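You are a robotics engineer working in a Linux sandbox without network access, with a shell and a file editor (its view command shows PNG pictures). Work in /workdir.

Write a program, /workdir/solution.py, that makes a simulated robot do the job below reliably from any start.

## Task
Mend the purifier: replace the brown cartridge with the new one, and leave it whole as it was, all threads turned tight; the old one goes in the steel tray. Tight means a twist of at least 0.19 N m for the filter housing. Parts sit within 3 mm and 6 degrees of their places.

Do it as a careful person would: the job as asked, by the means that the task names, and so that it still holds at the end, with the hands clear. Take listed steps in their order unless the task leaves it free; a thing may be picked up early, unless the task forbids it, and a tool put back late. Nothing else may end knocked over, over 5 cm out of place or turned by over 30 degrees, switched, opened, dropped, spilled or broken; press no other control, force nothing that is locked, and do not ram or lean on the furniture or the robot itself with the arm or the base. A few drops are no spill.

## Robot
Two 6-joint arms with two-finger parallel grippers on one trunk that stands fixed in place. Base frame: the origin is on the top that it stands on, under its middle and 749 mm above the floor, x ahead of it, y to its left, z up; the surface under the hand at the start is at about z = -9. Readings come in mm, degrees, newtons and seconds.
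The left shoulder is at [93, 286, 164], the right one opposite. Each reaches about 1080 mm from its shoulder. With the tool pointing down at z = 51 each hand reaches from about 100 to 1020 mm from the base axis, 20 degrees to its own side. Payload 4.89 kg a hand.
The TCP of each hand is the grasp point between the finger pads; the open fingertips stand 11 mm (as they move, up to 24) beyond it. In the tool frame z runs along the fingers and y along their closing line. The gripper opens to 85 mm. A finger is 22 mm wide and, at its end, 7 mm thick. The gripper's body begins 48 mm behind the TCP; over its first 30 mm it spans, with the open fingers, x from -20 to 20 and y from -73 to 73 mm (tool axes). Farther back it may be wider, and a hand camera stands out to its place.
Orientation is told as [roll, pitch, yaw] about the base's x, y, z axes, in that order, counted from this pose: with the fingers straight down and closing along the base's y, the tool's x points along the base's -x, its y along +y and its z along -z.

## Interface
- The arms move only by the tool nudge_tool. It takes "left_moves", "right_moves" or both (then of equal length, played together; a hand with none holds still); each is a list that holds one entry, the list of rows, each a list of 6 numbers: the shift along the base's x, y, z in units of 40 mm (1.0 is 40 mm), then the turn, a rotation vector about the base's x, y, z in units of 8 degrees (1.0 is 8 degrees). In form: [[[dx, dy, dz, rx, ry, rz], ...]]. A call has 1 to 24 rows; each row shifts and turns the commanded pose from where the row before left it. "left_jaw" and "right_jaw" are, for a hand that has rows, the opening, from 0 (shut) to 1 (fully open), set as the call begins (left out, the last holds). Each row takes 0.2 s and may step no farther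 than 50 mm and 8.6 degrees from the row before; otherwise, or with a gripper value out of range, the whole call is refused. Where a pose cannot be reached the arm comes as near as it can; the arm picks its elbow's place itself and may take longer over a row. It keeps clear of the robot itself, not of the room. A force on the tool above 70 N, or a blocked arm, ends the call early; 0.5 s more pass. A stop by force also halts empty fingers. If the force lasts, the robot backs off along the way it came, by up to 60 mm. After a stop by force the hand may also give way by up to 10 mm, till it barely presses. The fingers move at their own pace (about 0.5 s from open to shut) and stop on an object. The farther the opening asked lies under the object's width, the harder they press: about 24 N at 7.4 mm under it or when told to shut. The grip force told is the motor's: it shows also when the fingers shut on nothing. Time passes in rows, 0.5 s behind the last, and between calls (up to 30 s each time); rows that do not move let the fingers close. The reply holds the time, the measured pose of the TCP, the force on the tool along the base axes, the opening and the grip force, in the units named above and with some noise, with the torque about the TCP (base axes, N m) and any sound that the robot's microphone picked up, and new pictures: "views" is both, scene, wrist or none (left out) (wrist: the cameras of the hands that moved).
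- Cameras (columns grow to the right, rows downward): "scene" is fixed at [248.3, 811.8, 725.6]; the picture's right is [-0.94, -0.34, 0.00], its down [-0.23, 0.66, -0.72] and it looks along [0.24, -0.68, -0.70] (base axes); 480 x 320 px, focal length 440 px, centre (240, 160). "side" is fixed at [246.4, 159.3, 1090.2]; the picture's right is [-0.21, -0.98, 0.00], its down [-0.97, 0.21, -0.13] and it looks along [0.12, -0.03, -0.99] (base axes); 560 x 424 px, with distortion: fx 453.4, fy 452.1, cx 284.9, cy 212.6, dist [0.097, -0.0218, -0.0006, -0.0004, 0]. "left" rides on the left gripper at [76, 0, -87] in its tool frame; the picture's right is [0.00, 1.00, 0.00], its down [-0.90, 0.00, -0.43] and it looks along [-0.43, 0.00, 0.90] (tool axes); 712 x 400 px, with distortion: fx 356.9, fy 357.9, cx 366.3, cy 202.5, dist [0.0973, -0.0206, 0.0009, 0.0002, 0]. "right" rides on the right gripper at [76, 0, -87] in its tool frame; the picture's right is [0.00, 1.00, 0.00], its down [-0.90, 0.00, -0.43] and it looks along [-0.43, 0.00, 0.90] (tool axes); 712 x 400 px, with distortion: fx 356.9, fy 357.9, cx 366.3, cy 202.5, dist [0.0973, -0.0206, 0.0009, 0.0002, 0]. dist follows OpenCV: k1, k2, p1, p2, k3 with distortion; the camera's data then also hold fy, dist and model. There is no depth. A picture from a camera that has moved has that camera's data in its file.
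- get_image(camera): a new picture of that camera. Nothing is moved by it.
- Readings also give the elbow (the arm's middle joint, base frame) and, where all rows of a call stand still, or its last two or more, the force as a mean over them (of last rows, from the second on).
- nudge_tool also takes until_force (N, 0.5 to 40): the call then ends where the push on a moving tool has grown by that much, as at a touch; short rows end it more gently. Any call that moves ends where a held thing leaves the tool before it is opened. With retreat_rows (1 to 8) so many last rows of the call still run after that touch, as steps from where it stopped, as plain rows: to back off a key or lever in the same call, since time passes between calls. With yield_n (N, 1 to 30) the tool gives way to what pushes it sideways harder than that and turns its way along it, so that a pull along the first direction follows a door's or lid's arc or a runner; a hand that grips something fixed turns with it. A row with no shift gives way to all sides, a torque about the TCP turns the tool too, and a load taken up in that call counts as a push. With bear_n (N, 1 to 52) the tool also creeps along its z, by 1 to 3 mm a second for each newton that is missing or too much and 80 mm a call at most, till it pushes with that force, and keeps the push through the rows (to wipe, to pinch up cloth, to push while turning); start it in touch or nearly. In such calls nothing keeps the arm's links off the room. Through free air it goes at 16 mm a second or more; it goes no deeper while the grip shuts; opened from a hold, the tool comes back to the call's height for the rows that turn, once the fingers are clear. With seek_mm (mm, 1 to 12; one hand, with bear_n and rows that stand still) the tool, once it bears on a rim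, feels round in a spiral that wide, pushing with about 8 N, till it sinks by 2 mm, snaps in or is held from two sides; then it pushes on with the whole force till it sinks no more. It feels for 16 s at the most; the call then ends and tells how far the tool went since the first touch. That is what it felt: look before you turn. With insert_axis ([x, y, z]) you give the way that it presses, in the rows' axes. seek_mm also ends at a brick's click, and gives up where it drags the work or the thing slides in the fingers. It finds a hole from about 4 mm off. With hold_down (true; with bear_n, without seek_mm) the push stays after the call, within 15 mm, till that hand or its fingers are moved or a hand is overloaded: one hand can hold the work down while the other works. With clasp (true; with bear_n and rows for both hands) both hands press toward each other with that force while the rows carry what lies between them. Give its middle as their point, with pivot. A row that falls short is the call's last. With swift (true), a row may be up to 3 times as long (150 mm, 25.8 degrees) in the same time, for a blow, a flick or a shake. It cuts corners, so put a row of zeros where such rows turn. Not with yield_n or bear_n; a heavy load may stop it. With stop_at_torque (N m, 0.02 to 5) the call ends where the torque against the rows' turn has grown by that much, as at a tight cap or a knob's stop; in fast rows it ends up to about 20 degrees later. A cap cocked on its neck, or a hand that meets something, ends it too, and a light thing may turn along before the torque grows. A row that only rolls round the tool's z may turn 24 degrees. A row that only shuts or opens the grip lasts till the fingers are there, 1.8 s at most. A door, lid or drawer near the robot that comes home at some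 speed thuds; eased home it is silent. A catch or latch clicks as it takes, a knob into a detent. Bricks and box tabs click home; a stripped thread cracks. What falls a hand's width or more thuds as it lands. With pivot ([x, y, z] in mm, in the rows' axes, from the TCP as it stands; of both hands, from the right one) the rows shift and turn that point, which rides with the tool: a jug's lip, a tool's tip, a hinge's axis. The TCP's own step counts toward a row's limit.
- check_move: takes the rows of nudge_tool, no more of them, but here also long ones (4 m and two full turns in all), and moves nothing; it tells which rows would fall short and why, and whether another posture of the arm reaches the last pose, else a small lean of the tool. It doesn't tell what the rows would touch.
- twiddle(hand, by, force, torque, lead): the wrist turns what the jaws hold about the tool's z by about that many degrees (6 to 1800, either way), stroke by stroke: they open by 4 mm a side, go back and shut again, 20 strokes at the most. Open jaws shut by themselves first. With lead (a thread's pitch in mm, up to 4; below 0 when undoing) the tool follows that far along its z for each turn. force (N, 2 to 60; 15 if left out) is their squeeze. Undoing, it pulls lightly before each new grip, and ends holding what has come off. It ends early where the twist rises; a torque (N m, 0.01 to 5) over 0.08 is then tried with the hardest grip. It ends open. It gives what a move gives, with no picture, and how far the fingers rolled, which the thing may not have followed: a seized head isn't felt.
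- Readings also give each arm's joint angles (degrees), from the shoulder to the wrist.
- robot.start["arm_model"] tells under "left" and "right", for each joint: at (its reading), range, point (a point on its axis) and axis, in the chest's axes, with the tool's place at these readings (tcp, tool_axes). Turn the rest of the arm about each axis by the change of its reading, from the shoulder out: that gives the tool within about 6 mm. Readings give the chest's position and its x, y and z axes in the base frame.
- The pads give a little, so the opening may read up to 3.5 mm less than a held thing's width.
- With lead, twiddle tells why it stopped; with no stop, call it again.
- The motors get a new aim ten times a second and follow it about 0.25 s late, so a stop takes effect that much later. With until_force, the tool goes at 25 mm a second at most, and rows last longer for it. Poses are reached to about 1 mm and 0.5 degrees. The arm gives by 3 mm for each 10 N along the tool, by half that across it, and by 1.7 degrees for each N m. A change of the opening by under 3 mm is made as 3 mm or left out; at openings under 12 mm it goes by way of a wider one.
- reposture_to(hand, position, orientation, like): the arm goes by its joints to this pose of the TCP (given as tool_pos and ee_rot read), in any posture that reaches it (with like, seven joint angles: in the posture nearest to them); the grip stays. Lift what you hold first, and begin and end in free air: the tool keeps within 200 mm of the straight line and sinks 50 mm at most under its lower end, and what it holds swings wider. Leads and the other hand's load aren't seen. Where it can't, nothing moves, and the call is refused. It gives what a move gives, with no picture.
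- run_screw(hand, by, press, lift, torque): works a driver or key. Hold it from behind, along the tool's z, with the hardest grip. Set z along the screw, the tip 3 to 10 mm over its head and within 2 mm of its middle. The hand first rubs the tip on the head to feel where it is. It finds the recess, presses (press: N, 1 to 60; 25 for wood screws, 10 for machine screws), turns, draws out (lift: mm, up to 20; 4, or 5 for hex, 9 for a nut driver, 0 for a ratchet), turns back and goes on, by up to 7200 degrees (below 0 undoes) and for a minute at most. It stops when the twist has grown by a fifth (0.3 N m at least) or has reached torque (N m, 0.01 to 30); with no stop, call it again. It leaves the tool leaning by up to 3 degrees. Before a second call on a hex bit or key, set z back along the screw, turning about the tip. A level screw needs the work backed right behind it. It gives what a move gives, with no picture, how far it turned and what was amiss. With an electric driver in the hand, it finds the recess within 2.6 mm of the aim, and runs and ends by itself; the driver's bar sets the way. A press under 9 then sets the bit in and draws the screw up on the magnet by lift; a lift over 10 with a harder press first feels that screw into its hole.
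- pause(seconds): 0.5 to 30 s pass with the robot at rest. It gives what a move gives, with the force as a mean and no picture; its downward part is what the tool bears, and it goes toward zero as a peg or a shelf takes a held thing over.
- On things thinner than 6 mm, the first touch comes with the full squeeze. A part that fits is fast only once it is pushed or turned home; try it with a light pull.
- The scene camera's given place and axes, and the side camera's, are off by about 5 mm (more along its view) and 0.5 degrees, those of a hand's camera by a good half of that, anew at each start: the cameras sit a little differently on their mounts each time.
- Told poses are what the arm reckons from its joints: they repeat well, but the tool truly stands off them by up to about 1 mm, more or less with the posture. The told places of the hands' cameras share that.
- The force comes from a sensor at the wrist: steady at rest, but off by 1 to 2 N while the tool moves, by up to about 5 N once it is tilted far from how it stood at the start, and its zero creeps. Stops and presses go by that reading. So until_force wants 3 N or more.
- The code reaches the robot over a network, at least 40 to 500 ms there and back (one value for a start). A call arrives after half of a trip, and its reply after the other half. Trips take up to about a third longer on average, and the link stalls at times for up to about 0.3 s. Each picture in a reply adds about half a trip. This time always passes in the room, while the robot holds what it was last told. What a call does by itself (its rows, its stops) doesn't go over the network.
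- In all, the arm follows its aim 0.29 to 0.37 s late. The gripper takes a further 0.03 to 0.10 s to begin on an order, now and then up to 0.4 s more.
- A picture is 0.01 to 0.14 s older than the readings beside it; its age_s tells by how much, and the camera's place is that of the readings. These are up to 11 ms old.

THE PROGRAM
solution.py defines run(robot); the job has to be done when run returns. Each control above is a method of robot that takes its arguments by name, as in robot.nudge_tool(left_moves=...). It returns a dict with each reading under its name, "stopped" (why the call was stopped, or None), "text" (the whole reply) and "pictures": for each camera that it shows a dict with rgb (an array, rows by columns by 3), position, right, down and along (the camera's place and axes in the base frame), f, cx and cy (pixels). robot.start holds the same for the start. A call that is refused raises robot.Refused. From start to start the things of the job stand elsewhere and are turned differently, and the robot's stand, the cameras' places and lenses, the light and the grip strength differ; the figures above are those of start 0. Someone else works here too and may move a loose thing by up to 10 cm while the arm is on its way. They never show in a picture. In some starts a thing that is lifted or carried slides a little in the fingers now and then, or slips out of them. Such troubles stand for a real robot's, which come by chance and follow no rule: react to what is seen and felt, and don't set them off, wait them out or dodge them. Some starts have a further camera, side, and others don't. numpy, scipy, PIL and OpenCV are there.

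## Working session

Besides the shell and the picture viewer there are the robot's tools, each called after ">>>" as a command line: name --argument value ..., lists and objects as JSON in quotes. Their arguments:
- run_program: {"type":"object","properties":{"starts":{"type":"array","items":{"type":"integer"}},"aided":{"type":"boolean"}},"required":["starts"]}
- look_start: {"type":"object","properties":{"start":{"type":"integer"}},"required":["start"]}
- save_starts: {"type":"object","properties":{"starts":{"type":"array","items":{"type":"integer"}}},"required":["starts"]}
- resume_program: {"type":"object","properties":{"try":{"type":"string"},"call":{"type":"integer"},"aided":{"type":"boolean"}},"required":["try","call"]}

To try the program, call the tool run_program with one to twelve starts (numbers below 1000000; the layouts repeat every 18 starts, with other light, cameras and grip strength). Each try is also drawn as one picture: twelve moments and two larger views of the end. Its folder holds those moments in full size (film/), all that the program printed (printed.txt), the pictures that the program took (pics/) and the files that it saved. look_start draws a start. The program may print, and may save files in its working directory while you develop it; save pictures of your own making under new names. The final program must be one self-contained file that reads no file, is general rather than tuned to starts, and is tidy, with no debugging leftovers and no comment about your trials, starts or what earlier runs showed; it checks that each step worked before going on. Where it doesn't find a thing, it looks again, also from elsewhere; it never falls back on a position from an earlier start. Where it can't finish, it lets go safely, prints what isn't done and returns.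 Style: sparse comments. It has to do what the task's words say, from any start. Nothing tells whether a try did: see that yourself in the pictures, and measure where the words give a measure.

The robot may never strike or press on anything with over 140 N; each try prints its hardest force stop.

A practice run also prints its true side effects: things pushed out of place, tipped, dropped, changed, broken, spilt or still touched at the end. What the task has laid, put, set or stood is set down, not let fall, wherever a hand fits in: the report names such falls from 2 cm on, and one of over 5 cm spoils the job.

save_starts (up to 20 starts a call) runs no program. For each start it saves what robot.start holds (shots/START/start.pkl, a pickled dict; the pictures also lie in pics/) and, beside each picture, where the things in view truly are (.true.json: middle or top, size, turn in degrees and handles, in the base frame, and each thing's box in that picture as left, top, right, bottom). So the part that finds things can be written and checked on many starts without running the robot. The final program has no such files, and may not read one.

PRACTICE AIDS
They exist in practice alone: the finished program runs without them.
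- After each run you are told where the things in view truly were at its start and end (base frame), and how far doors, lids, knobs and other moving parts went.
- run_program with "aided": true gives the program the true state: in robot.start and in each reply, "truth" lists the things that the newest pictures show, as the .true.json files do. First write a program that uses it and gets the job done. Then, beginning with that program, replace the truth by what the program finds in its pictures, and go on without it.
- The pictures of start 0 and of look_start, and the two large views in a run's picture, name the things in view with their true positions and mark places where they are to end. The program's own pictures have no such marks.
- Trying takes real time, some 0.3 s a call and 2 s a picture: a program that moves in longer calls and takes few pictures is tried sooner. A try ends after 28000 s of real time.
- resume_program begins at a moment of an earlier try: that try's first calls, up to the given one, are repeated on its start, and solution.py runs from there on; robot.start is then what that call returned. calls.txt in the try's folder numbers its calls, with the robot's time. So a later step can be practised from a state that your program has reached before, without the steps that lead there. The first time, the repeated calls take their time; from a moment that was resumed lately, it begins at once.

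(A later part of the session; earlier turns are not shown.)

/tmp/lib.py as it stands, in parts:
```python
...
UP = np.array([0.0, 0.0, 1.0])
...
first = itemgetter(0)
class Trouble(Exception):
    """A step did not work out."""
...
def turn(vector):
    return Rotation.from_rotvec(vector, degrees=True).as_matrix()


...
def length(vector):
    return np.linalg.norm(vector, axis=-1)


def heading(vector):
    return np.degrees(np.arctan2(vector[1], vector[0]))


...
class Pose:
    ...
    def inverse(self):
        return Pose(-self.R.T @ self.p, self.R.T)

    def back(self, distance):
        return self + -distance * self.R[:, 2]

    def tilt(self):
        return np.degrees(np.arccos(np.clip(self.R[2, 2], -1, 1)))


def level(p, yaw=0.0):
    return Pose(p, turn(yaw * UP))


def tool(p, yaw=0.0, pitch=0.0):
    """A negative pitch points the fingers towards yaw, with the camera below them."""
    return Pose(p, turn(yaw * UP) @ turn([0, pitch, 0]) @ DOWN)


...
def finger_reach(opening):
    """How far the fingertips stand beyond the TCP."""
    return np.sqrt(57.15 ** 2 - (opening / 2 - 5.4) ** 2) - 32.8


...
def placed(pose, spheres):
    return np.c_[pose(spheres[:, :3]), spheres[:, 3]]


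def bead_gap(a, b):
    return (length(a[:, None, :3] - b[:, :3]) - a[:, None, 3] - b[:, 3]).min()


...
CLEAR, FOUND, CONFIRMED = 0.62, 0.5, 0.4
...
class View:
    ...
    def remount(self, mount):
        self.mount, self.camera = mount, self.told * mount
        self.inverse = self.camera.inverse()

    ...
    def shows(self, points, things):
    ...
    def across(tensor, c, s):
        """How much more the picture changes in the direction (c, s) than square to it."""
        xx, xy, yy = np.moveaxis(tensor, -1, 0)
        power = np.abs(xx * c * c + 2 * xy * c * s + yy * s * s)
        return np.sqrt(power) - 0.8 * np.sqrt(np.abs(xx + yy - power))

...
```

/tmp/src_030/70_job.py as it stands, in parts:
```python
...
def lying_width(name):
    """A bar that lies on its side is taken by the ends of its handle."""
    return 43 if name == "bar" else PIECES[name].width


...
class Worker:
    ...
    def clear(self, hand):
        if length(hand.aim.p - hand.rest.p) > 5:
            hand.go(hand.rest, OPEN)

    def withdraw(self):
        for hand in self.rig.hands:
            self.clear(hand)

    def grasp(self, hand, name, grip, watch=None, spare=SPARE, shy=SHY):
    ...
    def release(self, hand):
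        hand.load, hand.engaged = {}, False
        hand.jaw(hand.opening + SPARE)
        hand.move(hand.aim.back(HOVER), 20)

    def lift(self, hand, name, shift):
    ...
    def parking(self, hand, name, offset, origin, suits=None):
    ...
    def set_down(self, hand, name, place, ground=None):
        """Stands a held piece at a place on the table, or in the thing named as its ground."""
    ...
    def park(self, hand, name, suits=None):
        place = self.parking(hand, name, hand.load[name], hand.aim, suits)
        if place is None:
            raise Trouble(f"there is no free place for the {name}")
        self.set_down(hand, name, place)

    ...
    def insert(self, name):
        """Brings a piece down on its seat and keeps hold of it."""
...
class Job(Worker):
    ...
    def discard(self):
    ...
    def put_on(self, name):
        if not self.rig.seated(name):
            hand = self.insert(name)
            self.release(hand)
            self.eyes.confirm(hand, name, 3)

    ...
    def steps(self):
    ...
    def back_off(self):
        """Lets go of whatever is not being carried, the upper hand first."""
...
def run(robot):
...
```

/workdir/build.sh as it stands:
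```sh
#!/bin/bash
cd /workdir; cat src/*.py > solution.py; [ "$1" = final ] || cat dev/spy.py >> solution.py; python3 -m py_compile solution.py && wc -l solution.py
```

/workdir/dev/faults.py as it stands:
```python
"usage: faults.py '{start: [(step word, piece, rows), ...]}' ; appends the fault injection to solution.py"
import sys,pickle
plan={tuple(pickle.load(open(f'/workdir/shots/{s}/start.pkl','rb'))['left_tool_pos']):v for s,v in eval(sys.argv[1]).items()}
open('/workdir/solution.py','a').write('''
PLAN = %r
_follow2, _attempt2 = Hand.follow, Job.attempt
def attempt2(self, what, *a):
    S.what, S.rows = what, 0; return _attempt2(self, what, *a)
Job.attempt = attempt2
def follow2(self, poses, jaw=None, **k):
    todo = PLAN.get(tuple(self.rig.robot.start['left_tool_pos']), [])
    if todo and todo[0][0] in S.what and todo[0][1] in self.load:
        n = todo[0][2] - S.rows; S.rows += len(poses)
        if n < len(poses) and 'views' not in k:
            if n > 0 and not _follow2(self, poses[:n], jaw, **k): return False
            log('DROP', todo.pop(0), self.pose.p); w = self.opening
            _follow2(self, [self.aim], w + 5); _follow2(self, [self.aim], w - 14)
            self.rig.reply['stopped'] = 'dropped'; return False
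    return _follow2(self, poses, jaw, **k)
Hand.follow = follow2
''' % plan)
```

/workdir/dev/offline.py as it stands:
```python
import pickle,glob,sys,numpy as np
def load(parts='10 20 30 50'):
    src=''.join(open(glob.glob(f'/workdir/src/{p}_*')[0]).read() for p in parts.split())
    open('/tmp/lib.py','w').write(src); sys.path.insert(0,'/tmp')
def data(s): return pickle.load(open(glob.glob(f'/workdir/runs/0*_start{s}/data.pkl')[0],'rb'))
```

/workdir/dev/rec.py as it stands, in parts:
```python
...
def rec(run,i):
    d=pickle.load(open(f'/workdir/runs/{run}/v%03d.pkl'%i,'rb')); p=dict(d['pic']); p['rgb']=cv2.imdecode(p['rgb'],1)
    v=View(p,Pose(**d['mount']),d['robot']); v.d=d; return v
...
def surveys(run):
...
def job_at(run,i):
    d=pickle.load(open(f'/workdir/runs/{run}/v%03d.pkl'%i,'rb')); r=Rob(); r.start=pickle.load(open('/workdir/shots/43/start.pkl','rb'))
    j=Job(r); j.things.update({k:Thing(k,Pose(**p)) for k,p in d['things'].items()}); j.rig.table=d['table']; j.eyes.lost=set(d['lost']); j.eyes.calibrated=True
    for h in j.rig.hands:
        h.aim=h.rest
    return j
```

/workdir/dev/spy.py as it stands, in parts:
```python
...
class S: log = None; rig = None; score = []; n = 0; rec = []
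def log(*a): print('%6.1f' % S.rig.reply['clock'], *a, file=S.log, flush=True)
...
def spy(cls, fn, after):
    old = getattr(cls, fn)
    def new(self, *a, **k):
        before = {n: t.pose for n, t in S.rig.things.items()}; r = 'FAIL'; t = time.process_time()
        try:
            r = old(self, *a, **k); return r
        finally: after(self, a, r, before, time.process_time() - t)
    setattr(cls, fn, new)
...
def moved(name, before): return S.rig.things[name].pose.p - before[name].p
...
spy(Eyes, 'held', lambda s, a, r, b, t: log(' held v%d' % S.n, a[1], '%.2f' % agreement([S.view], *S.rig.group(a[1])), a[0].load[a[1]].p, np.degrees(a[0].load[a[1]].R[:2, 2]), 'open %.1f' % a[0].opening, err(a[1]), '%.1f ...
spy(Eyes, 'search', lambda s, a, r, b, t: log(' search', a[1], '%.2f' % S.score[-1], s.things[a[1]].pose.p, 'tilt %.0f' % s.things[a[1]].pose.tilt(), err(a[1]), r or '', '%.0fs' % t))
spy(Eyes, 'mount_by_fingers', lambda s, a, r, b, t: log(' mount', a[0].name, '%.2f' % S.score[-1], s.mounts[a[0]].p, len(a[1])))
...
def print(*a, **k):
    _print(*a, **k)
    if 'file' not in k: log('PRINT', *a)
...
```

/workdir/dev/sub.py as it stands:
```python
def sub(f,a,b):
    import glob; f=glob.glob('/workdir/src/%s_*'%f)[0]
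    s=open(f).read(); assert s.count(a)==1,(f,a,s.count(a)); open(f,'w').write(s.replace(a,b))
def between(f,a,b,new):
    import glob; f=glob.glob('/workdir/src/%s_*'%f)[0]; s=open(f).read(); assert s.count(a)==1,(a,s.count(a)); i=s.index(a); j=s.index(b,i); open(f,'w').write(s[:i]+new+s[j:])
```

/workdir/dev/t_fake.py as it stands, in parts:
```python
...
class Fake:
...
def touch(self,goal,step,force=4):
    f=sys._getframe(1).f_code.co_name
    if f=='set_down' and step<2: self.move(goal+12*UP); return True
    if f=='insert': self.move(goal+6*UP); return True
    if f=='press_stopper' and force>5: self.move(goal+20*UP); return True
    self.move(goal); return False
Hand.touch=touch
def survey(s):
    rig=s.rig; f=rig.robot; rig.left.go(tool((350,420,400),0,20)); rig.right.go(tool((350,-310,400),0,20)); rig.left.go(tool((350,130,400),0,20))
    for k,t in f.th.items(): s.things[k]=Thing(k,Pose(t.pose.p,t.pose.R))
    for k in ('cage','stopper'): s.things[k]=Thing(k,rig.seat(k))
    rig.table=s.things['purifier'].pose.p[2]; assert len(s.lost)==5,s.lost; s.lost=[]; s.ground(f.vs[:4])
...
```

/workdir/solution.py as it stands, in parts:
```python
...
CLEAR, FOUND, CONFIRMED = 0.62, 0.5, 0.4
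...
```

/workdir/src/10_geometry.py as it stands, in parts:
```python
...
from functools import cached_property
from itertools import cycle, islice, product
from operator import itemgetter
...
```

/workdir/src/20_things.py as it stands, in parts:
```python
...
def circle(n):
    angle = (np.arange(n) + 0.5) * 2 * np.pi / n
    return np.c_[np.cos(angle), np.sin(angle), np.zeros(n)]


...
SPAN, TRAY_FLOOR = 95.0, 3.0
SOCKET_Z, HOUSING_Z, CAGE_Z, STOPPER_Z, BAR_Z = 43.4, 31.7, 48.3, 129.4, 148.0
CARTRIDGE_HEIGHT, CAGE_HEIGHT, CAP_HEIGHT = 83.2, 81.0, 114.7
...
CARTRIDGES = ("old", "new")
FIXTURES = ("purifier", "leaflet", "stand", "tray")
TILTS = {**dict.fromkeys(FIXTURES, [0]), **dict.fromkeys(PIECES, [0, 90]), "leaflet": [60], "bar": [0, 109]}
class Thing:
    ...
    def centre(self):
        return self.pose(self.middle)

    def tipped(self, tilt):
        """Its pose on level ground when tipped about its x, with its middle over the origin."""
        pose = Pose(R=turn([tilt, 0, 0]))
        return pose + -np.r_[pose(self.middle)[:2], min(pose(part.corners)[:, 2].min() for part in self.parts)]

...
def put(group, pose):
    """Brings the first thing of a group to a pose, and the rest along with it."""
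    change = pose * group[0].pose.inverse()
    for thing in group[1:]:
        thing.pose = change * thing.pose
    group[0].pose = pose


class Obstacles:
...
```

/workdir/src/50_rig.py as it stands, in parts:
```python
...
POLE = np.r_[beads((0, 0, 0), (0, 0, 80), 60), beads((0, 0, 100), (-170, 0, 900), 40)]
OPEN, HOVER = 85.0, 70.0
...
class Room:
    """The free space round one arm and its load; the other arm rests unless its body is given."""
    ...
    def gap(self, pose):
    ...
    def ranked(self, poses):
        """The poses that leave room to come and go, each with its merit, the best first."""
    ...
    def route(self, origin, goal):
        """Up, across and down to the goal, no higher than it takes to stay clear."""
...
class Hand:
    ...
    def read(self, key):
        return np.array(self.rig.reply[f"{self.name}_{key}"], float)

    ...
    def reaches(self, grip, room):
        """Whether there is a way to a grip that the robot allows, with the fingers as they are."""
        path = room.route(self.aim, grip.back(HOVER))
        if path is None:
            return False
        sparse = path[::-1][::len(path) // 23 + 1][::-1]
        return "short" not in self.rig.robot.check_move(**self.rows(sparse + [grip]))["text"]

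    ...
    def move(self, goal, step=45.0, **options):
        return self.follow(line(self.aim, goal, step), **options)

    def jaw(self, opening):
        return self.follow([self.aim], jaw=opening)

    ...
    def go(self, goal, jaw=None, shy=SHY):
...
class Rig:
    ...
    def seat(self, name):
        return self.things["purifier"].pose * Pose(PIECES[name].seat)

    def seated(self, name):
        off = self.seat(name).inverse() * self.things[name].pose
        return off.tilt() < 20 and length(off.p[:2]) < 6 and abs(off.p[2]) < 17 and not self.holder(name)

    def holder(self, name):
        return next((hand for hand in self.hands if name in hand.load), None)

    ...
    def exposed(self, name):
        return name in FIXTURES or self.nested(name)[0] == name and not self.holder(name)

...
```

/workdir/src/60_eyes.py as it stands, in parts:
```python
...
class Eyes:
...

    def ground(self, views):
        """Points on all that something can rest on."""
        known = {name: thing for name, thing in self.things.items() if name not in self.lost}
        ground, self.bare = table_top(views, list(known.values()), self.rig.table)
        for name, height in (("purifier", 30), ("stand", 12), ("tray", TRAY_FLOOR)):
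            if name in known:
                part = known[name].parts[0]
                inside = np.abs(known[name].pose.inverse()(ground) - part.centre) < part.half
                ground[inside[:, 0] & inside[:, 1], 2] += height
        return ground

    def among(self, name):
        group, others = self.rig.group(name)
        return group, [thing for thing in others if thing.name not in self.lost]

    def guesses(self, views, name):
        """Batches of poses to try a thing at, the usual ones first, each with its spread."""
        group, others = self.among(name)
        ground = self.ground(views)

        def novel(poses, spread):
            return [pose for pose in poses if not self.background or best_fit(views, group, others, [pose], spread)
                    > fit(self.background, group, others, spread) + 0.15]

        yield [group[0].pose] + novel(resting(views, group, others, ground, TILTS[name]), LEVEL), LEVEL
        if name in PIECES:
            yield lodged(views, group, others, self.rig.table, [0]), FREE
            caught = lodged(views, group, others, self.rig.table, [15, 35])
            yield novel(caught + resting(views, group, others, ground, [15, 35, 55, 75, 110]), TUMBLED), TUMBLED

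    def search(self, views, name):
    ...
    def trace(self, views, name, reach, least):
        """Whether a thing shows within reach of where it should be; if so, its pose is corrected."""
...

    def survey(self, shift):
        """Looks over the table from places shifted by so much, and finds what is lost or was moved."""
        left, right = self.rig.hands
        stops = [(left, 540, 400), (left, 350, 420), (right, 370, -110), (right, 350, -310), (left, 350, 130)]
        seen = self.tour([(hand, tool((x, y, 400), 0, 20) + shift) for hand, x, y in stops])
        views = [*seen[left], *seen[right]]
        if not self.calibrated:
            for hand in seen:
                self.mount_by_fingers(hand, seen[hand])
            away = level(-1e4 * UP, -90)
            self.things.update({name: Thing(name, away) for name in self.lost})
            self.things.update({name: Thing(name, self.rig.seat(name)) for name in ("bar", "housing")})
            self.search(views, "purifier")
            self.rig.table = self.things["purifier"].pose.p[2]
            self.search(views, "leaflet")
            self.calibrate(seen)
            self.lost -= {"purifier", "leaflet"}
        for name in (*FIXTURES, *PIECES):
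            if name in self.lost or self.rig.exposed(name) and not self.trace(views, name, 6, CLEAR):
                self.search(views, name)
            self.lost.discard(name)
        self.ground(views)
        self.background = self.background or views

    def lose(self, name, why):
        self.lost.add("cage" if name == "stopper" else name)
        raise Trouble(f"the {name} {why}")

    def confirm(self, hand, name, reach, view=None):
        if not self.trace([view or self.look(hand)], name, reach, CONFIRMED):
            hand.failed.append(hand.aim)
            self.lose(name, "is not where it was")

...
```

```bash
cd /workdir/dev && python3 - <<'E'
from sub import sub,between
sub(20,'''        return pose + -np.r_[pose(self.middle)[:2], min(pose(part.corners)[:, 2].min() for part in self.parts)]
''','''        lowest = pose(self.corners)[:, 2].min() if tilt and self.name in PIECES else 0
        return pose + -np.r_[pose(self.middle)[:2], lowest]
''')
sub(20,'        corners = np.vstack([part.corners[::12] for part in self.parts])\n','        self.corners = corners = np.vstack([part.corners[::12] for part in self.parts])\n')
sub(40,'''    for drop, tilt in product(np.arange(-8, centre.p[2] - floor, 4), np.unique(np.kron(tilts, circle(12).T).T, axis=0)):
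        put(group, centre * Pose(-drop * UP, turn(tilt)) * Pose(-lead.middle))
''','''    leans = [turn(tilt * axis) for tilt in tilts for axis in circle(12 if tilt else 1)]
    for drop, lean in product(np.arange(-8, centre.p[2] - floor, 4), leans):
        put(group, centre * Pose(-drop * UP, lean) * Pose(-lead.middle))
''')
between(70,'def leaning_grips','class Worker','''def cross_grip(name, pose, height, lean):
    """A grip across a tipped piece, with the hand leaning by so much from the piece's axis towards its y."""
    depth = 0 if name == "bar" else 9
    return (pose * tool(height * UP, np.copysign(90, lean), lean)).back(finger_reach(lying_width(name)) - depth)


def cross_grips(thing):
    """The grips across a tipped piece, each with its cost and with a pose of the piece that goes with it."""
    poses = [(0, thing.pose), (0, thing.pose * level((0, 0, 0), 180))]
    if thing.name != "bar":
        flips = [Pose(), Pose(CARTRIDGE_HEIGHT * UP, turn([180, 0, 0]))][:1 + (thing.name in CARTRIDGES)]
        ends = [thing.pose * flip for flip in flips]
        poses = [(abs(roll), level(end.p, heading(end.R[:, 2]) + 90) * Pose(R=turn([end.tilt(), 0, 0]) @ turn(roll * UP)))
                 for end, roll in product(ends, (0, -12, 12, -24, 24))]
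    for (cost, pose), (rank, height) in product(poses, enumerate(PIECES[thing.name].across)):
        for lean, side in product((1, 30, 45, 60, 75, 90, 105, 120), (1, -1)):
            yield cost + 5 * rank + abs(lean - 45) / 10, pose, cross_grip(thing.name, pose, height, lean * side)


''')
between(20,'# Of each piece','CARTRIDGES = ','''# Of each piece: its width in the fingers, the height of the TCP over its foot, its place on the purifier,
# how far it slides on, how high it may rest there, and where along it it can be taken when it lies.
Piece = namedtuple("Piece", "width grip seat entry slack across")
PIECES = {
    "bar": Piece(14, 36, (SPAN / 2, 0, BAR_Z), 17, 4, (20, 24)),
    "housing": Piece(56, 112, (0, 0, HOUSING_Z), 111, 11, (80, 105, 45)),
    "cage": Piece(46, 79, (0, 0, CAGE_Z), 78, 4, (53, 73, 25)),
    "stopper": Piece(15, 29, (0, 0, STOPPER_Z), 11, 8, ()),
    "old": Piece(38, 76, (0, 0, SOCKET_Z), 14, 4, (54, 75)),
    "new": Piece(38, 76, (0, 0, SOCKET_Z), 14, 4, (54, 75)),
}
''')
sub(70,'''        if hand := self.rig.holder(name):
            self.clear(hand.other)
            return hand
        self.stand_up(name)
''','''        self.stand_up(name)
''')
between(70,'    def parking(','    def set_down(','''    def parking(self, hand, name, offset, origin, suits=None, lying=False):
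        """A place for a held piece that the hand can get to. A lying one must be easy to stand up from there."""
        room, group = self.room(hand, name, {name: offset}), self.rig.group(name)[0]
        posture = group[0].tipped(TILTS[name][lying])
        if not lying:
            posture += -min(group[0].pose.inverse()(thing.pose.p)[2] for thing in group) * UP
        for spot in islice(filter(suits, (Pose(spot) * posture for spot in self.spots(name))), 25):
            places = [level(spot.p - posture.p, yaw) * posture for yaw in range(0, 360, 30)]
            if lying:
                places = [place for place in places if self.handy(name, place)]
            for merit, goal in room.ranked([place * offset.inverse() for place in places])[:3]:
                if merit > 8 and room.route(origin, goal + 50 * UP):
                    return goal * offset
        return None

    def handy(self, name, pose):
        grips = [cross_grip(name, pose, PIECES[name].across[0], lean) for lean in (45, -45)]
        return any(merit > 15 for merit, _ in self.room(self.rig.left, name).ranked(grips))

''')
between(70,'    def park(self','    def insert(','''    def park(self, hand, name, suits=None):
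        held = hand, name, hand.load[name], hand.aim
        if not (place := self.parking(*held, suits) or self.parking(*held, lying=True)):
            raise Trouble(f"there is no free place for the {name}")
        self.set_down(hand, name, place)

    def turn_over(self, name):
        """Takes a tipped piece and sets it on its foot, or else lays it down where that can be done."""
        tight, options = {"spare": lying_width(name) + 9 - PIECES[name].width, "shy": 0}, []
        rooms = {hand: self.room(hand, name, **tight) for hand in self.rig.hands}
        for hand, (cost, pose, grip) in product(rooms, cross_grips(self.things[name])):
            options += [(min(merit, 25) - cost + 10 * (hand is self.rig.left), hand, grip, pose)
                        for merit, _ in rooms[hand].ranked([grip])]
        options.sort(key=first, reverse=True)
        for hand in rooms:
            hand.jaw(lying_width(name) + 9)
        for lying, (_, hand, grip, pose) in product((False, True), options):
            offset, shift = grip.inverse() * pose, 25 * UP - 50 * grip.R[:, 2]
            if (lying or offset.tilt() > 115) and hand.reaches(grip, rooms[hand]):
                if place := self.parking(hand, name, offset, grip + shift, lying=lying):
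                    put(self.rig.group(name)[0], pose)
                    self.grasp(hand, name, grip, **tight)
                    self.lift(hand, name, shift)
                    self.set_down(hand, name, place)
                    return True
        return False

    def roll_out(self, name):
        """Rolls a lying piece under the shut fingertips, towards the side where there is more room."""
        thing, hands = self.things[name], self.rig.hands
        rooms = [Room(hand, 0, self.rig.nested(name), shy=0) for hand in hands]
        sides = [level((0, 0, 0), heading(thing.pose.R[:, 2]))((0, y, 0)) for y in (-1, 1)]
        side = max(sides, key=lambda side: self.clearance(name, [thing.centre + 30 * side]))
        top = thing.centre + (PIECES[name].width / 2 + 2) * UP - 5 * side
        poses = [tool(top, heading(side) + yaw, lean).back(finger_reach(0))
                 for lean, yaw in product((0, 10, -10), (0, 180))]
        for hand, room in zip(hands, rooms):
            hand.jaw(0)
            for _, pose in room.ranked(poses):
                if room.gap(pose + 32 * side) > 2 and hand.reaches(pose, room):
                    hand.go(pose + 30 * UP, shy=0)
                    hand.engaged = True
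                    if hand.touch(pose + -6 * UP, 1, force=3):
                        hand.touch(hand.aim + (32 * side - UP), 3, force=8)
                    hand.move(hand.aim + 30 * UP)
                    self.eyes.lose(name, "had to be rolled into the open")

    def stand_up(self, name):
        for _ in range(3):
            if self.things[name].pose.tilt() < 12:
                return
            self.withdraw()
            if not self.turn_over(name):
                if name != "bar" and abs(self.things[name].pose.tilt() - 90) < 20:
                    self.roll_out(name)
                break
        self.eyes.lose(name, "lies where no hand can stand it up")

''')
between(70,'    def spots(','        chosen = []','''    def clearance(self, name, points):
        """How much room there is for a piece at each of these points on the table."""
        nested, points = self.rig.nested(name), np.array(points)
        obstacles = Obstacles([thing for thing in self.things.values() if thing.name not in nested])
        gaps = [obstacles.gaps(np.c_[points + z * UP, np.zeros(len(points))]) for z in (10, 120)]
        gaps += [length(points + 100 * UP - sphere[:3]) - sphere[3] for sphere in (*self.reserved, *POLE)]
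        gaps += [length((points - hand.arm.root * hand.arm.mirror)[:, :2]) - 200 for hand in self.rig.hands]
        return np.min(gaps, axis=0)

    def spots(self, name):
        """Free places on the table from which the left hand can take a piece again, the handiest first."""
        left, grid = self.rig.left, self.eyes.bare
        gaps = self.clearance(name, grid)
''')
sub(70,'''            self.park(hand, name)
            raise Trouble(f"there is no room to put''','''            raise Trouble(f"there is no room to put''')
sub(70,'''        self.park(hand, name)
        raise Trouble(f"the {name} does not go onto''','''        raise Trouble(f"the {name} does not go onto''')
sub(70,'''            self.park(hand, "old")
''','')
sub(70,'self.rig.seated(name) or self.rig.holder(name) or "old"','self.rig.seated(name) or "old"')
sub(70,'if self.rig.holder("cage") or cage.pose.tilt() > 20 or','if cage.pose.tilt() > 12 or')
sub(70,'''            if not self.rig.holder("old"):
                return
''','''            return
''')
between(70,'    def put_on(','    def press_stopper','''    def put_on(self, *names):
        for name in names:
            if not self.rig.seated(name, 4):
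                hand = self.insert(name)
                self.release(hand)
                self.eyes.confirm(hand, name, 3)

''')
sub(70,'self.put_on, "cage"','self.put_on, "new", "cage"')
sub(50,'''    def seated(self, name):
        off = self.seat(name).inverse() * self.things[name].pose
        return off.tilt() < 20 and length(off.p[:2]) < 6 and abs(off.p[2]) < 17 and not self.holder(name)
''','''    def seated(self, name, height=17):
        off = self.seat(name).inverse() * self.things[name].pose
        return off.tilt() < 12 and length(off.p[:2]) < 6 and abs(off.p[2]) < height and not self.holder(name)
''')
between(70,'    def attempt(','def run(robot)','''    def unload(self):
        for hand in self.rig.hands:
            for name in list(hand.load)[:1]:
                self.clear(hand.other)
                self.park(hand, name)

    def attempt(self, what, step, *arguments):
        for shift in islice(cycle(SURVEY_SHIFTS), ATTEMPTS):
            try:
                self.back_off()
                if self.eyes.lost:
                    self.eyes.survey(shift)
                self.unload()
                step(*arguments)
                return True
            except (Trouble, self.rig.robot.Refused) as trouble:
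                print(f"Trying to {what}: {trouble}")
        return False

    def give_up(self):
        for step in (self.back_off, self.unload, self.withdraw):
            with suppress(Trouble, self.rig.robot.Refused):
                step()


''')
sub(70,'''class Job(Worker):''','''ATTEMPTS = 10
SURVEY_SHIFTS = (0, 0, 0), (0, 0, 0), (-30, 60, 20), (70, -50, 0)


class Job(Worker):''')
E
sed -i 's/^def survey(s):/def survey(s,shift):/' t_fake.py; cat t_mc.py | cut -c1-200; cd .. && ./build.sh && cd dev && (python3 t_fake.py 18 19 20 21 22 23 24 25 26 > /tmp/a.txt & python3 t_fake.py 27 28 29 30 31 32 33 34 35 > /tmp/b.txt; wait; cat /tmp/a.txt /tmp/b.txt | cut -c1-250)
```

```text
import sys
src=open('t_fake.py').read(); exec(src[:src.index('for st in map')])
import functools
@functools.cache
def base(st):
    d,th,vs=vis.scene(st); top=table_top(vs[:4],list(th.values()),th['purifier'].pose.p[2])[0]
    for v in vs[:4]: v.rgb=v.rgb*0+np.float32([150,110,60]); v.tensor=v.tensor*0
    return d,th,vs[:4],top
def make(seed):
    r=np.random.default_rng(seed); f=Fake.__new__(Fake)
    d,th,f.vs,f.top=base(18+seed%18); f.start=dict(d['start']); f.r=dict(f.start); f.arms={h:Arm(h,f.start) for h in('left','right')}; f.turned=0
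    while 1:
        f.th=T={n:Thing(n,t.pose) for n,t in th.items()}; c=r.normal(0,(20,30,0))
        for g,s,a in ((['purifier','housing','bar','old'],12,12),(['leaflet'],15,5),(['tray'],15,15),(['stand','new'] if T['new'].pose.tilt()<20 else ['stand'],15,15))+(((['new'],25,60),) if T['new'].
            m=Pose(T[g[0]].centre); put([T[n] for n in g],m*level(c+r.normal(0,(s,s,0)),r.normal(0,a))*m.inverse()*T[g[0]].pose)
        N=['purifier','leaflet','tray','stand']+['new']*int(T['new'].pose.tilt()>20)
        gap=min(Obstacles([T[a]]).gaps(np.c_[T[b].pose(np.vstack([p.corners for p in T[b].parts])),np.zeros(192*len(T[b].parts))]).min() for a in N for b in N if a!=b)
        if gap>25 and T['purifier'].centre[0]>240 and min(length((T[n].centre-(60,420,0))[:2]) for n in('new','stand'))>160: return f
sv=Eyes.survey
def survey2(s):
    sv(s); ok={tuple(p[:2]) for p in s.rig.robot.top}; s.bare=s.bare[[all((p[0]+a,p[1]+b) in ok for a,b in((20,0),(-20,0),(0,20),(0,-20))) for p in s.bare]]
Eyes.survey=survey2
if __name__=='__main__':
  for seed in range(*map(int,sys.argv[1:])):
    t=time.time(); f=make(seed); o=io.StringIO()
    try:
        with contextlib.redirect_stdout(o): run(f)
    except AssertionError as e: o.write('Trying ASSERT %s'%str(e)[:100])
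    L=[l for l in o.getvalue().split('\n') if l.startswith('Trying')]; P=f.th['purifier'].pose
    print(seed,'ok' if 'is replaced' in o.getvalue() else 'FAIL','%d,%d/%d'%(*P.p[:2],heading(P.R[:,0])),round(time.time()-t),*list(dict.fromkeys(L))[:2],flush=True)
1520 solution.py
0 267 5.7  l bar [220 190]  l housing [380 -40]  l cage [310 280]  l old [ 281 -192] ok 
1 304 5.9  l new [460 290]  l bar [370 440]  l housing [ 210 -100]  l cage [350 300]  l old [ 312 -238] ok 
2 256 5.6  l bar [130  80]  l housing [400 180]  l cage [340 270]  l old [ 347 -154] ok 
3 298 6.7  l new [400 140]  l bar [130 150]  l housing [400  40]  l cage [410 450]  l old [ 398 -145] ok 
4 292 5.6  l new [200  90]  l bar [470 230]  l housing [140  10]  l cage [260 200]  l old [ 270 -304] ok 
5 260 5.0  l bar [380  80]  l housing [140 130]  l cage [380 220]  l old [ 229 -173] ok 
6 308 5.9  l new [140  50]  l bar [440 160]  l housing [160 130]  l cage [440 270]  r old [ 193 -266] ok 
7 282 5.5  l new [150 -40]  l bar [360  90]  l housing [ 410 -100]  l cage [300 260]  l old [ 271 -197] ok 
8 302 6.3  l new [270 250]  l bar [380   0]  l housing [320 340]  l cage [580 340]  l old [ 271 -215] ok 
9 298 6.4  l new [360  60]  l bar [300 -20]  l housing [390 -30]  l cage [330 270]  l old [ 301 -197] ok 
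10 257 5.8  l bar [170 120]  l housing [200 -30]  l cage [410 270]  l old [ 387 -152] ok 
11 288 6.2  l new [330  30]  l bar [270 -50]  l housing [460 350]  l cage [330 280]  l old [ 278 -211] ok 
12 261 5.8  l bar [140 100]  l housing [410 120]  l cage [390 210]  l old [ 362 -151] ok 
13 274 5.5  l bar [350 -90]  l housing [130  80]  l cage [390 100]  l old [ 269 -337] ok 
14 292 6.6  l new [220 180]  l bar [150 110]  l housing [270 250]  l cage [420 250]  l old [ 263 -206] ok 
15 277 5.2  l bar [250 170]  l housing [ 350 -100]  l cage [300 270]  r old [ 184 -267] ok 
16 272 5.1  l bar [150 140]  l housing [230  10]  l cage [350 300]  l old [ 269 -185] ok 
17 305 5.6  l new [390 220]  l bar [150 140]  l housing [500 360]  l cage [390 320]  l old [ 286 -119] ok 
```

```bash
cd /workdir/dev && sed -i 's/^def survey2(s):/def survey2(s,shift):/; s/    sv(s); ok=/    sv(s,shift); ok=/' t_mc.py && cat > t_drop.py <<'E'
import sys
src=open('t_fake.py').read(); exec(src[:src.index('for st in map')])
import functools; vis.scene=functools.cache(vis.scene)
class G: name=None; checks=0
t0=Hand.touch
def touch2(self,goal,step,force=4):
    f=sys._getframe(1).f_code.co_name
    if f=='roll_out':
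        if step>2: g=self.rig.group(G.name)[0]; put(g,g[0].pose+(goal.p-self.aim.p)*[.5,.5,0])
        self.move(goal+(4*UP if step<2 else 0)); return step<2
    if f=='set_down' and step<2: self.move(goal+12*UP); return True
    self.move(goal); return False
Hand.touch=touch2
def reaches(s,grip,room):
    if room.route(s.aim,grip.back(HOVER)) is None: return False
    G.checks+=1; r=copy(room); r.shy=15; return r.gap(grip)>0
Hand.reaches=reaches
for seed in range(*map(int,sys.argv[1:])):
    r=np.random.default_rng(seed); f=Fake(18+seed%18); j=Job(f); o=io.StringIO(); name=G.name=r.choice(['new','new','bar','housing','housing','cage','old'])
    k=dict(new=1,bar=2,housing=3,cage=5,old=6)[name]
    with contextlib.redirect_stdout(io.StringIO()):
        for s in j.steps()[:k]: j.attempt(*s)
        a=j.things[name].centre; j.attempt(*j.steps()[k]); b=j.things[name].centre
    if length(a-b)<1: b=j.rig.seat('new').p
    g,oth=j.rig.group(name); th=g[0]; O=Obstacles(oth); pts=np.vstack([np.r_[p.rim[::8]+z] for p in th.parts for z in p.heights[::3]]); pts=np.c_[pts,np.zeros(len(pts))]
    feet=np.array([[93,286,20,76],[93,-286,20,76],[0,0,20,60]])
    def free(P): w=placed(P,pts); return O.gaps(w).min()>0.3 and bead_gap(w,feet)>0
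    while 1:
        p=a+(b-a)*r.uniform()**2+r.normal(0,45,3); P=level([*p[:2],j.rig.table],r.uniform(0,360))*th.tipped(TILTS[name][1])
        if free(P): break
    d=P.R[:,0]*r.choice([-1,1]); wall=''
    for _ in range(int(r.exponential(40))*(name!='bar')):
        if not free(P+d): wall='wall'; break
        P=P+d
    put(g,P); t=time.time(); j.eyes.survey=lambda sh: j.eyes.lost.clear(); j.eyes.lost=set(); G.checks=0; c=th.centre
    with contextlib.redirect_stdout(o):
        ok=False
        for i in range(6):
            try: j.back_off(); j.stand_up(name); ok=True; break
            except Trouble as e:
                print('ROLL' if 'rolled' in str(e) else e)
                if 'rolled' not in str(e): break
    s=o.getvalue(); near=min(oth,key=lambda t:Obstacles([t]).gaps(placed(P,pts)).min())
    print(seed,name,'ok' if ok else 'FAIL','parks',s.count('PARK'),'rolls',s.count('ROLL'),'checks',G.checks,'%ds'%(time.time()-t),c[:2].round(),near.name,round(Obstacles([near]).gaps(placed(P,pts)).min()),'' if ok else s.split('\n')[-2][-40:],flush=True)
E
(timeout 560 python3 t_drop.py 0 100 2 > /tmp/a.txt 2>&1 & timeout 560 python3 t_drop.py 1 100 2 > /tmp/b.txt 2>&1; wait; cat /tmp/a.txt /tmp/b.txt | awk '{print $3,$5,$7}' | sort | uniq -c;  cat /tmp/a.txt /tmp/b.txt | grep -v "ok parks 1 rolls 0 checks [0-9] " | cut -c1-150)
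```

```text
      3 FAIL 0 0
      1 FAIL 0 1
     68 ok 1 0
      2 ok 1 1
     25 ok 2 0
      1 ok 2 1
10 cage ok parks 2 rolls 0 checks 5 2s [394. 229.] purifier 15 
16 housing ok parks 2 rolls 0 checks 2 1s [236.  42.] purifier 1 
18 old FAIL parks 0 rolls 0 checks 0 0s [365.   4.] housing 0 e old lies where no hand can stand it up
20 old ok parks 2 rolls 1 checks 3 1s [218.  52.] purifier 1 
36 bar ok parks 2 rolls 0 checks 2 1s [265. 161.] purifier 13 
54 bar ok parks 2 rolls 0 checks 2 1s [295. 200.] purifier 8 
56 bar ok parks 2 rolls 0 checks 4 1s [169. 111.] purifier 17 
58 housing ok parks 2 rolls 0 checks 2 2s [97. 38.] new 42 
64 housing ok parks 1 rolls 1 checks 2 1s [207. 142.] purifier 1 
66 old FAIL parks 0 rolls 1 checks 1 0s [357. -52.] tray 1 e old lies where no hand can stand it up
68 housing ok parks 2 rolls 0 checks 2 2s [300. 301.] stand 1 
72 old ok parks 2 rolls 0 checks 2 1s [455.  29.] leaflet 2 
76 housing ok parks 2 rolls 0 checks 2 2s [190.  36.] new 1 
80 old ok parks 1 rolls 1 checks 2 1s [337.  36.] purifier 3 
90 housing ok parks 2 rolls 0 checks 2 1s [449. -23.] leaflet 1 
98 bar ok parks 2 rolls 0 checks 2 0s [375.   3.] leaflet 20 
1 housing ok parks 2 rolls 0 checks 3 2s [164. -98.] purifier 23 
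5 housing ok parks 2 rolls 0 checks 2 1s [107. 153.] purifier 50 
9 bar ok parks 2 rolls 0 checks 2 1s [293.  -2.] purifier 16 
15 old ok parks 2 rolls 0 checks 2 1s [ 310. -188.] housing 35 
17 cage ok parks 2 rolls 0 checks 5 2s [367. 313.] purifier 19 
21 bar FAIL parks 0 rolls 0 checks 0 0s [207. 192.] purifier 3 e bar lies where no hand can stand it up
25 housing ok parks 2 rolls 0 checks 2 1s [446. -70.] leaflet 1 
33 old ok parks 2 rolls 0 checks 2 1s [ 255. -123.] tray 28 
35 new FAIL parks 0 rolls 0 checks 0 1s [174. 449.] stand 75 e new lies where no hand can stand it up
45 old ok parks 2 rolls 0 checks 2 1s [346. 122.] purifier 1 
51 bar ok parks 2 rolls 0 checks 2 1s [289. 207.] stand 47 
53 cage ok parks 2 rolls 0 checks 2 1s [408. 348.] housing 29 
59 cage ok parks 2 rolls 0 checks 4 2s [426. 199.] leaflet 36 
61 bar ok parks 2 rolls 0 checks 2 2s [376.  34.] leaflet 3 
73 cage ok parks 2 rolls 0 checks 2 1s [324. 261.] purifier 10 
81 new ok parks 2 rolls 0 checks 2 1s [252. 309.] stand 25 
```

```bash
cd /workdir/dev && cat > t_search.py <<'E'
from rec import *
import time
NAMES = dict(purifier='purifier base', bar='locking bar', housing='filter housing', cage='guard cage', stopper='bore stopper', old='brown cartridge', new='new cartridge', stand='peg stand', tray='steel tray',leaflet='purifier leaflet')
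_b=LIB.best_fit; SC=[]
def bf(v,g,o,poses,*a,**k):
    r=_b(v,g,o,poses,*a,**k)
    if sys._getframe(1).f_code.co_name in('search','trace'): SC.append(round(float(r),2))
    return r
LIB.best_fit=bf
for arg in sys.argv[1:]:
    run,ks=arg.split(':'); S=surveys(run); bg=[rec(run,i) for i in S[0]]
    for k in map(int,ks.split(',')) if ks else range(1,len(S)):
        vs=[rec(run,i) for i in S[k]]; j=job_at(run,S[k][0]); e=j.eyes
        for v in bg: v.remount([w.mount for w in vs if w.d['hand']==v.d['hand']][0])
        e.background=bg; T=[t for v in vs for t in v.d['truth'] or []]
        for name in (*FIXTURES,*PIECES):
            SC.clear(); t=time.time(); lost=name in e.lost
            if lost or j.rig.exposed(name) and not e.trace(vs,name,6,CLEAR):
                try: e.search(vs,name); r=''
                except Trouble: r='FAIL'
                th=j.things[name]; c=[(th.centre-t['centre'],t['tilt']) for t in T if t['name']==NAMES[name]]
                print(run,k,name,'lost'*lost,SC,th.centre,'tilt %.0f'%th.pose.tilt(),'err',*(min(c,key=lambda x:length(x[0])) if c else '?'),r,'%ds'%(time.time()-t),flush=True)
            e.lost.discard(name)
E
(python3 t_search.py 030_start506:1,4 030_start516:1 030_start514:1,2 025_start205:1,2 030_start512: > /tmp/a.txt 2>&1 & python3 t_search.py 030_start510:1 030_start504:1,2 030_start518:1 030_start205:1 > /tmp/b.txt 2>&1; wait; cat /tmp/a.txt /tmp/b.txt)
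```

```text
030_start506 1 housing lost [0.48, 0.88] [227.9 176.5 107.1] tilt 0 err [-0.1  0.5  3.1] 0  7s
030_start506 4 housing lost [0.45, 0.14, 0.8] [423.7  79.4  44.7] tilt 74 err [-0.3 -0.6  0.7] 73  51s
030_start516 1 bar  [0.29, 0.26, 0.29, 0.32] [130.4 139.1  14.2] tilt 0 err [0.4 0.1 0.2] 0  120s
030_start516 1 cage lost [0.24, 0.42, 0.76] [283.  191.3 152.8] tilt 29 err [-0.  -0.7  0.8] 29  27s
030_start514 1 bar lost [0.54, 0.88] [310.3 121.8 160.4] tilt 0 err [-0.7 -0.2  1.4] 0  37s
030_start514 2 cage lost [0.58, 0.13, 0.44] [430.5 256.1  19. ] tilt 90 err [-0.5 -0.9  1. ] 90  41s
025_start205 1 bar  [0.0, 0.44, 0.0, 0.63] [ 183.6 -246.9   15.6] tilt 83 err [  42.6 -205.9    5.6] 0  98s
025_start205 1 housing lost [0.51, 0.79] [223.9 121.7 101.8] tilt 0 err [0.9 0.7 1.8] 0  5s
025_start205 2 purifier  [0.16, 0.39] [243.9  49.   87.5] tilt 0 err [-24.1  29.    0.5] 0  46s
025_start205 2 housing lost [0.64, 0.87] [234.6  87.6 101.1] tilt 0 err [-0.4  0.6  1.1] 0  7s
025_start205 2 cage  [0.08, 0.08, 0.34, 0.37] [223.7 121.6  83.3] tilt 0 err [-10.3  33.6   0.3] 0  26s
030_start512 1 new lost [0.64, 0.81] [403.1 200.2  84.1] tilt 0 err [0.1 0.2 0.1] 180  10s
030_start512 2 housing lost [0.06, 0.86] [403.3 200.3 105.8] tilt 0 err [0.3 0.3 0.8] 0  7s
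030_start510 1 bar lost [0.79, 0.75] [226.7 676.4   9. ] tilt 109 err [ 55.7 615.4  -4. ] 0  32s
030_start510 1 new  [0.33, 0.55, 0.4, 0.6] [149.3 149.1  38.4] tilt 0 err [-0.7 -0.9 -0.6] 180  86s
030_start504 1 bar lost [0.67, 0.17] [735.8 214.8   8.1] tilt 109 err [617.8 -52.2  -3.9] 0  37s
030_start504 2 bar  [0.27, 0.81, 0.29] [117.4 268.1  11.2] tilt 0 err [-0.6  1.1 -0.8] 0  40s
030_start504 2 old lost [0.72, 0.22] [418.2   2.   14.9] tilt 90 err [ 0.2 -1.  -0.1] 90  13s
030_start518 1 housing lost [0.69, 0.16] [239.1 229.5  23.7] tilt 90 err [1.1 0.5 0.7] 90  7s
030_start205 1 bar  [0.0, 0.55, 0.0, 0.56] [140.4 -40.5   9.6] tilt 0 err [-0.6  0.5 -0.4] 0  106s
030_start205 1 housing lost [0.88, 0.89] [359.  107.5  61.6] tilt 0 err [0.  0.5 0.6] 0  5s
```

```bash
cd /workdir/dev && python3 - <<'E'
from sub import sub,between
sub(60,'''    def ground(self, views):
        """Points on all that something can rest on."""
        known = {name: thing for name, thing in self.things.items() if name not in self.lost}
''','''    def ground(self, views, sought=None):
        """Points on all that something can rest on."""
        known = {name: thing for name, thing in self.things.items() if name not in {*self.lost, sought}}
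''')
sub(60,'ground = self.ground(views)\n','ground = self.ground(views, name)\n')
sub(60,'''            if name in self.lost or self.rig.exposed(name) and not self.trace(views, name, 6, CLEAR):
''','''            if name in self.lost or self.in_sight(views, name) and not self.trace(views, name, 6, CLEAR):
''')
sub(60,'''    def survey(self, shift):
        """Looks over the table from places shifted by so much, and finds what is lost or was moved."""
''','''    def in_sight(self, views, name):
        if name in PIECES and (self.rig.holder(name) or self.rig.nested(name)[0] != name):
            return False
        thing, others = self.things[name], self.among(name)[1]
        return any(view.shows(thing.pose(thing.corners), others).mean() > 0.7 for view in views)

    def survey(self, shifts):
        """Looks over the table, once for each shift of the viewpoints, and finds what is lost or was moved."""
''')
sub(60,'for hand, x, y in stops])','for (hand, x, y), shift in product(stops, shifts)])')
sub(70,'''        for shift in islice(cycle(SURVEY_SHIFTS), ATTEMPTS):''','''        for count in range(ATTEMPTS):''')
sub(70,'self.eyes.survey(shift)','self.eyes.survey(SURVEY_SHIFTS[:1 + count // 2])')
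sub(70,'SURVEY_SHIFTS = (0, 0, 0), (0, 0, 0), (-30, 60, 20), (70, -50, 0)','SURVEY_SHIFTS = (0, 0, 0), (-40, 70, 20), (80, -60, 0)')
sub(10,'cycle, islice','islice')
sub(70,'''                    hand.go(pose + 30 * UP, shy=0)
''','''                    hand.go(pose.back(HOVER), shy=0)
                    self.eyes.confirm(hand, name, 3)
                    hand.move(pose + 10 * UP, 10)
''')
E
sed -i 's/j.rig.exposed(name)/e.in_sight(vs,name)/' t_search.py; (python3 t_search.py 025_start205:1,2 030_start516:1 > /tmp/a.txt 2>&1 & python3 t_search.py 030_start510:2 030_start509: > /tmp/b.txt 2>&1; wait; cat /tmp/a.txt /tmp/b.txt)
```

```text
025_start205 1 housing lost [0.51, 0.79] [223.9 121.7 101.8] tilt 0 err [0.9 0.7 1.8] 0  5s
025_start205 2 purifier  [0.16, 0.61] [243.9  49.   87.5] tilt 0 err [-24.1  29.    0.5] 0  45s
025_start205 2 housing lost [0.64, 0.87] [234.6  87.6 101.2] tilt 0 err [-0.4  0.6  1.2] 0  7s
025_start205 2 cage  [0.08, 0.08, 0.34, 0.37] [223.7 121.6  83.3] tilt 0 err [-10.3  33.6   0.3] 0  28s
030_start516 1 cage lost [0.24, 0.42, 0.76] [283.  191.3 152.8] tilt 29 err [-0.  -0.7  0.8] 29  28s
030_start510 2 bar  [0.52, 0.84, 0.4] [170.7  59.6  12.4] tilt 0 err [-0.3 -1.4 -0.6] 0  37s
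030_start510 2 cage lost [0.71, 0.71] [286.9  92.8  86. ] tilt 0 err [-0.1 -1.2 -0. ] 0  5s
030_start510 2 new  [0.44, 0.91, 0.35] [150.3 149.2  38.6] tilt 0 err [ 0.3 -0.8 -0.4] 180  11s
030_start509 1 cage lost [0.24, 0.77] [251.8 157.   89.2] tilt 0 err [-1.2  0.   0.2] 0  5s
030_start509 2 bar lost [0.81, 0.23] [129.  138.6  14.9] tilt 0 err [-1.  -0.4 -1.1] 0  39s
030_start509 3 bar lost [0.56, 0.87] [251.9 109.8 164.3] tilt 0 err [-0.1 -0.2  1.3] 0  37s
```

```bash
cd /workdir/dev && python3 - <<'E'
from sub import sub,between
sub(60,'''        before, found, least = group[0].pose, None, FOUND if name in self.lost else CLEAR
''','''        before, found = group[0].pose, None
        least = FOUND if name in {*self.lost, *FIXTURES} else CLEAR
''')
between(50,'    def exposed(','    def group(','')
E
cat >> spy.py <<'E'
spy(Worker, 'set_down', lambda s, a, r, b, t: log(' set_down', a[0].name[0], a[1], a[2].p, 'tilt %.0f' % a[2].tilt(), r or ''))
E
sed -i "s/' search', a\[1\], '%.2f' % S.score\[-1\]/' search', a[1], '%.2f' % agreement(a[0], *s.among(a[1]))/" spy.py
cd .. && ./build.sh && python3 dev/faults.py "{509:[('cage off','cage',23),('new cartridge in','new',12)],514:[('bar off','bar',11),('cage off','cage',24)],515:[('bar off','bar',12),('brown','old',10)],516:[('brown','old',9),('cage back','cage',24)],518:[('unscrew','housing',32),('bar back','bar',14)],504:[('unscrew','housing',30),('brown','old',14)],506:[('tight','housing',20),('bar back','bar',12)],510:[('bar off','bar',11),('cage back','cage',22)],512:[('new cartridge in','new',14),('tight','housing',30)],521:[('cage off','cage',27)],43:[('bar off','bar',10),('unscrew','housing',33)],205:[('brown','old',11),('bar back','bar',13)]}" && python3 -m py_compile solution.py && cd dev && python3 t_fake.py 19
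```

```text
1527 solution.py
1 304 5.8  l new [460 290]  l bar [370 440]  l housing [ 210 -100]  l cage [350 300]  l old [ 312 -238] ok 
```

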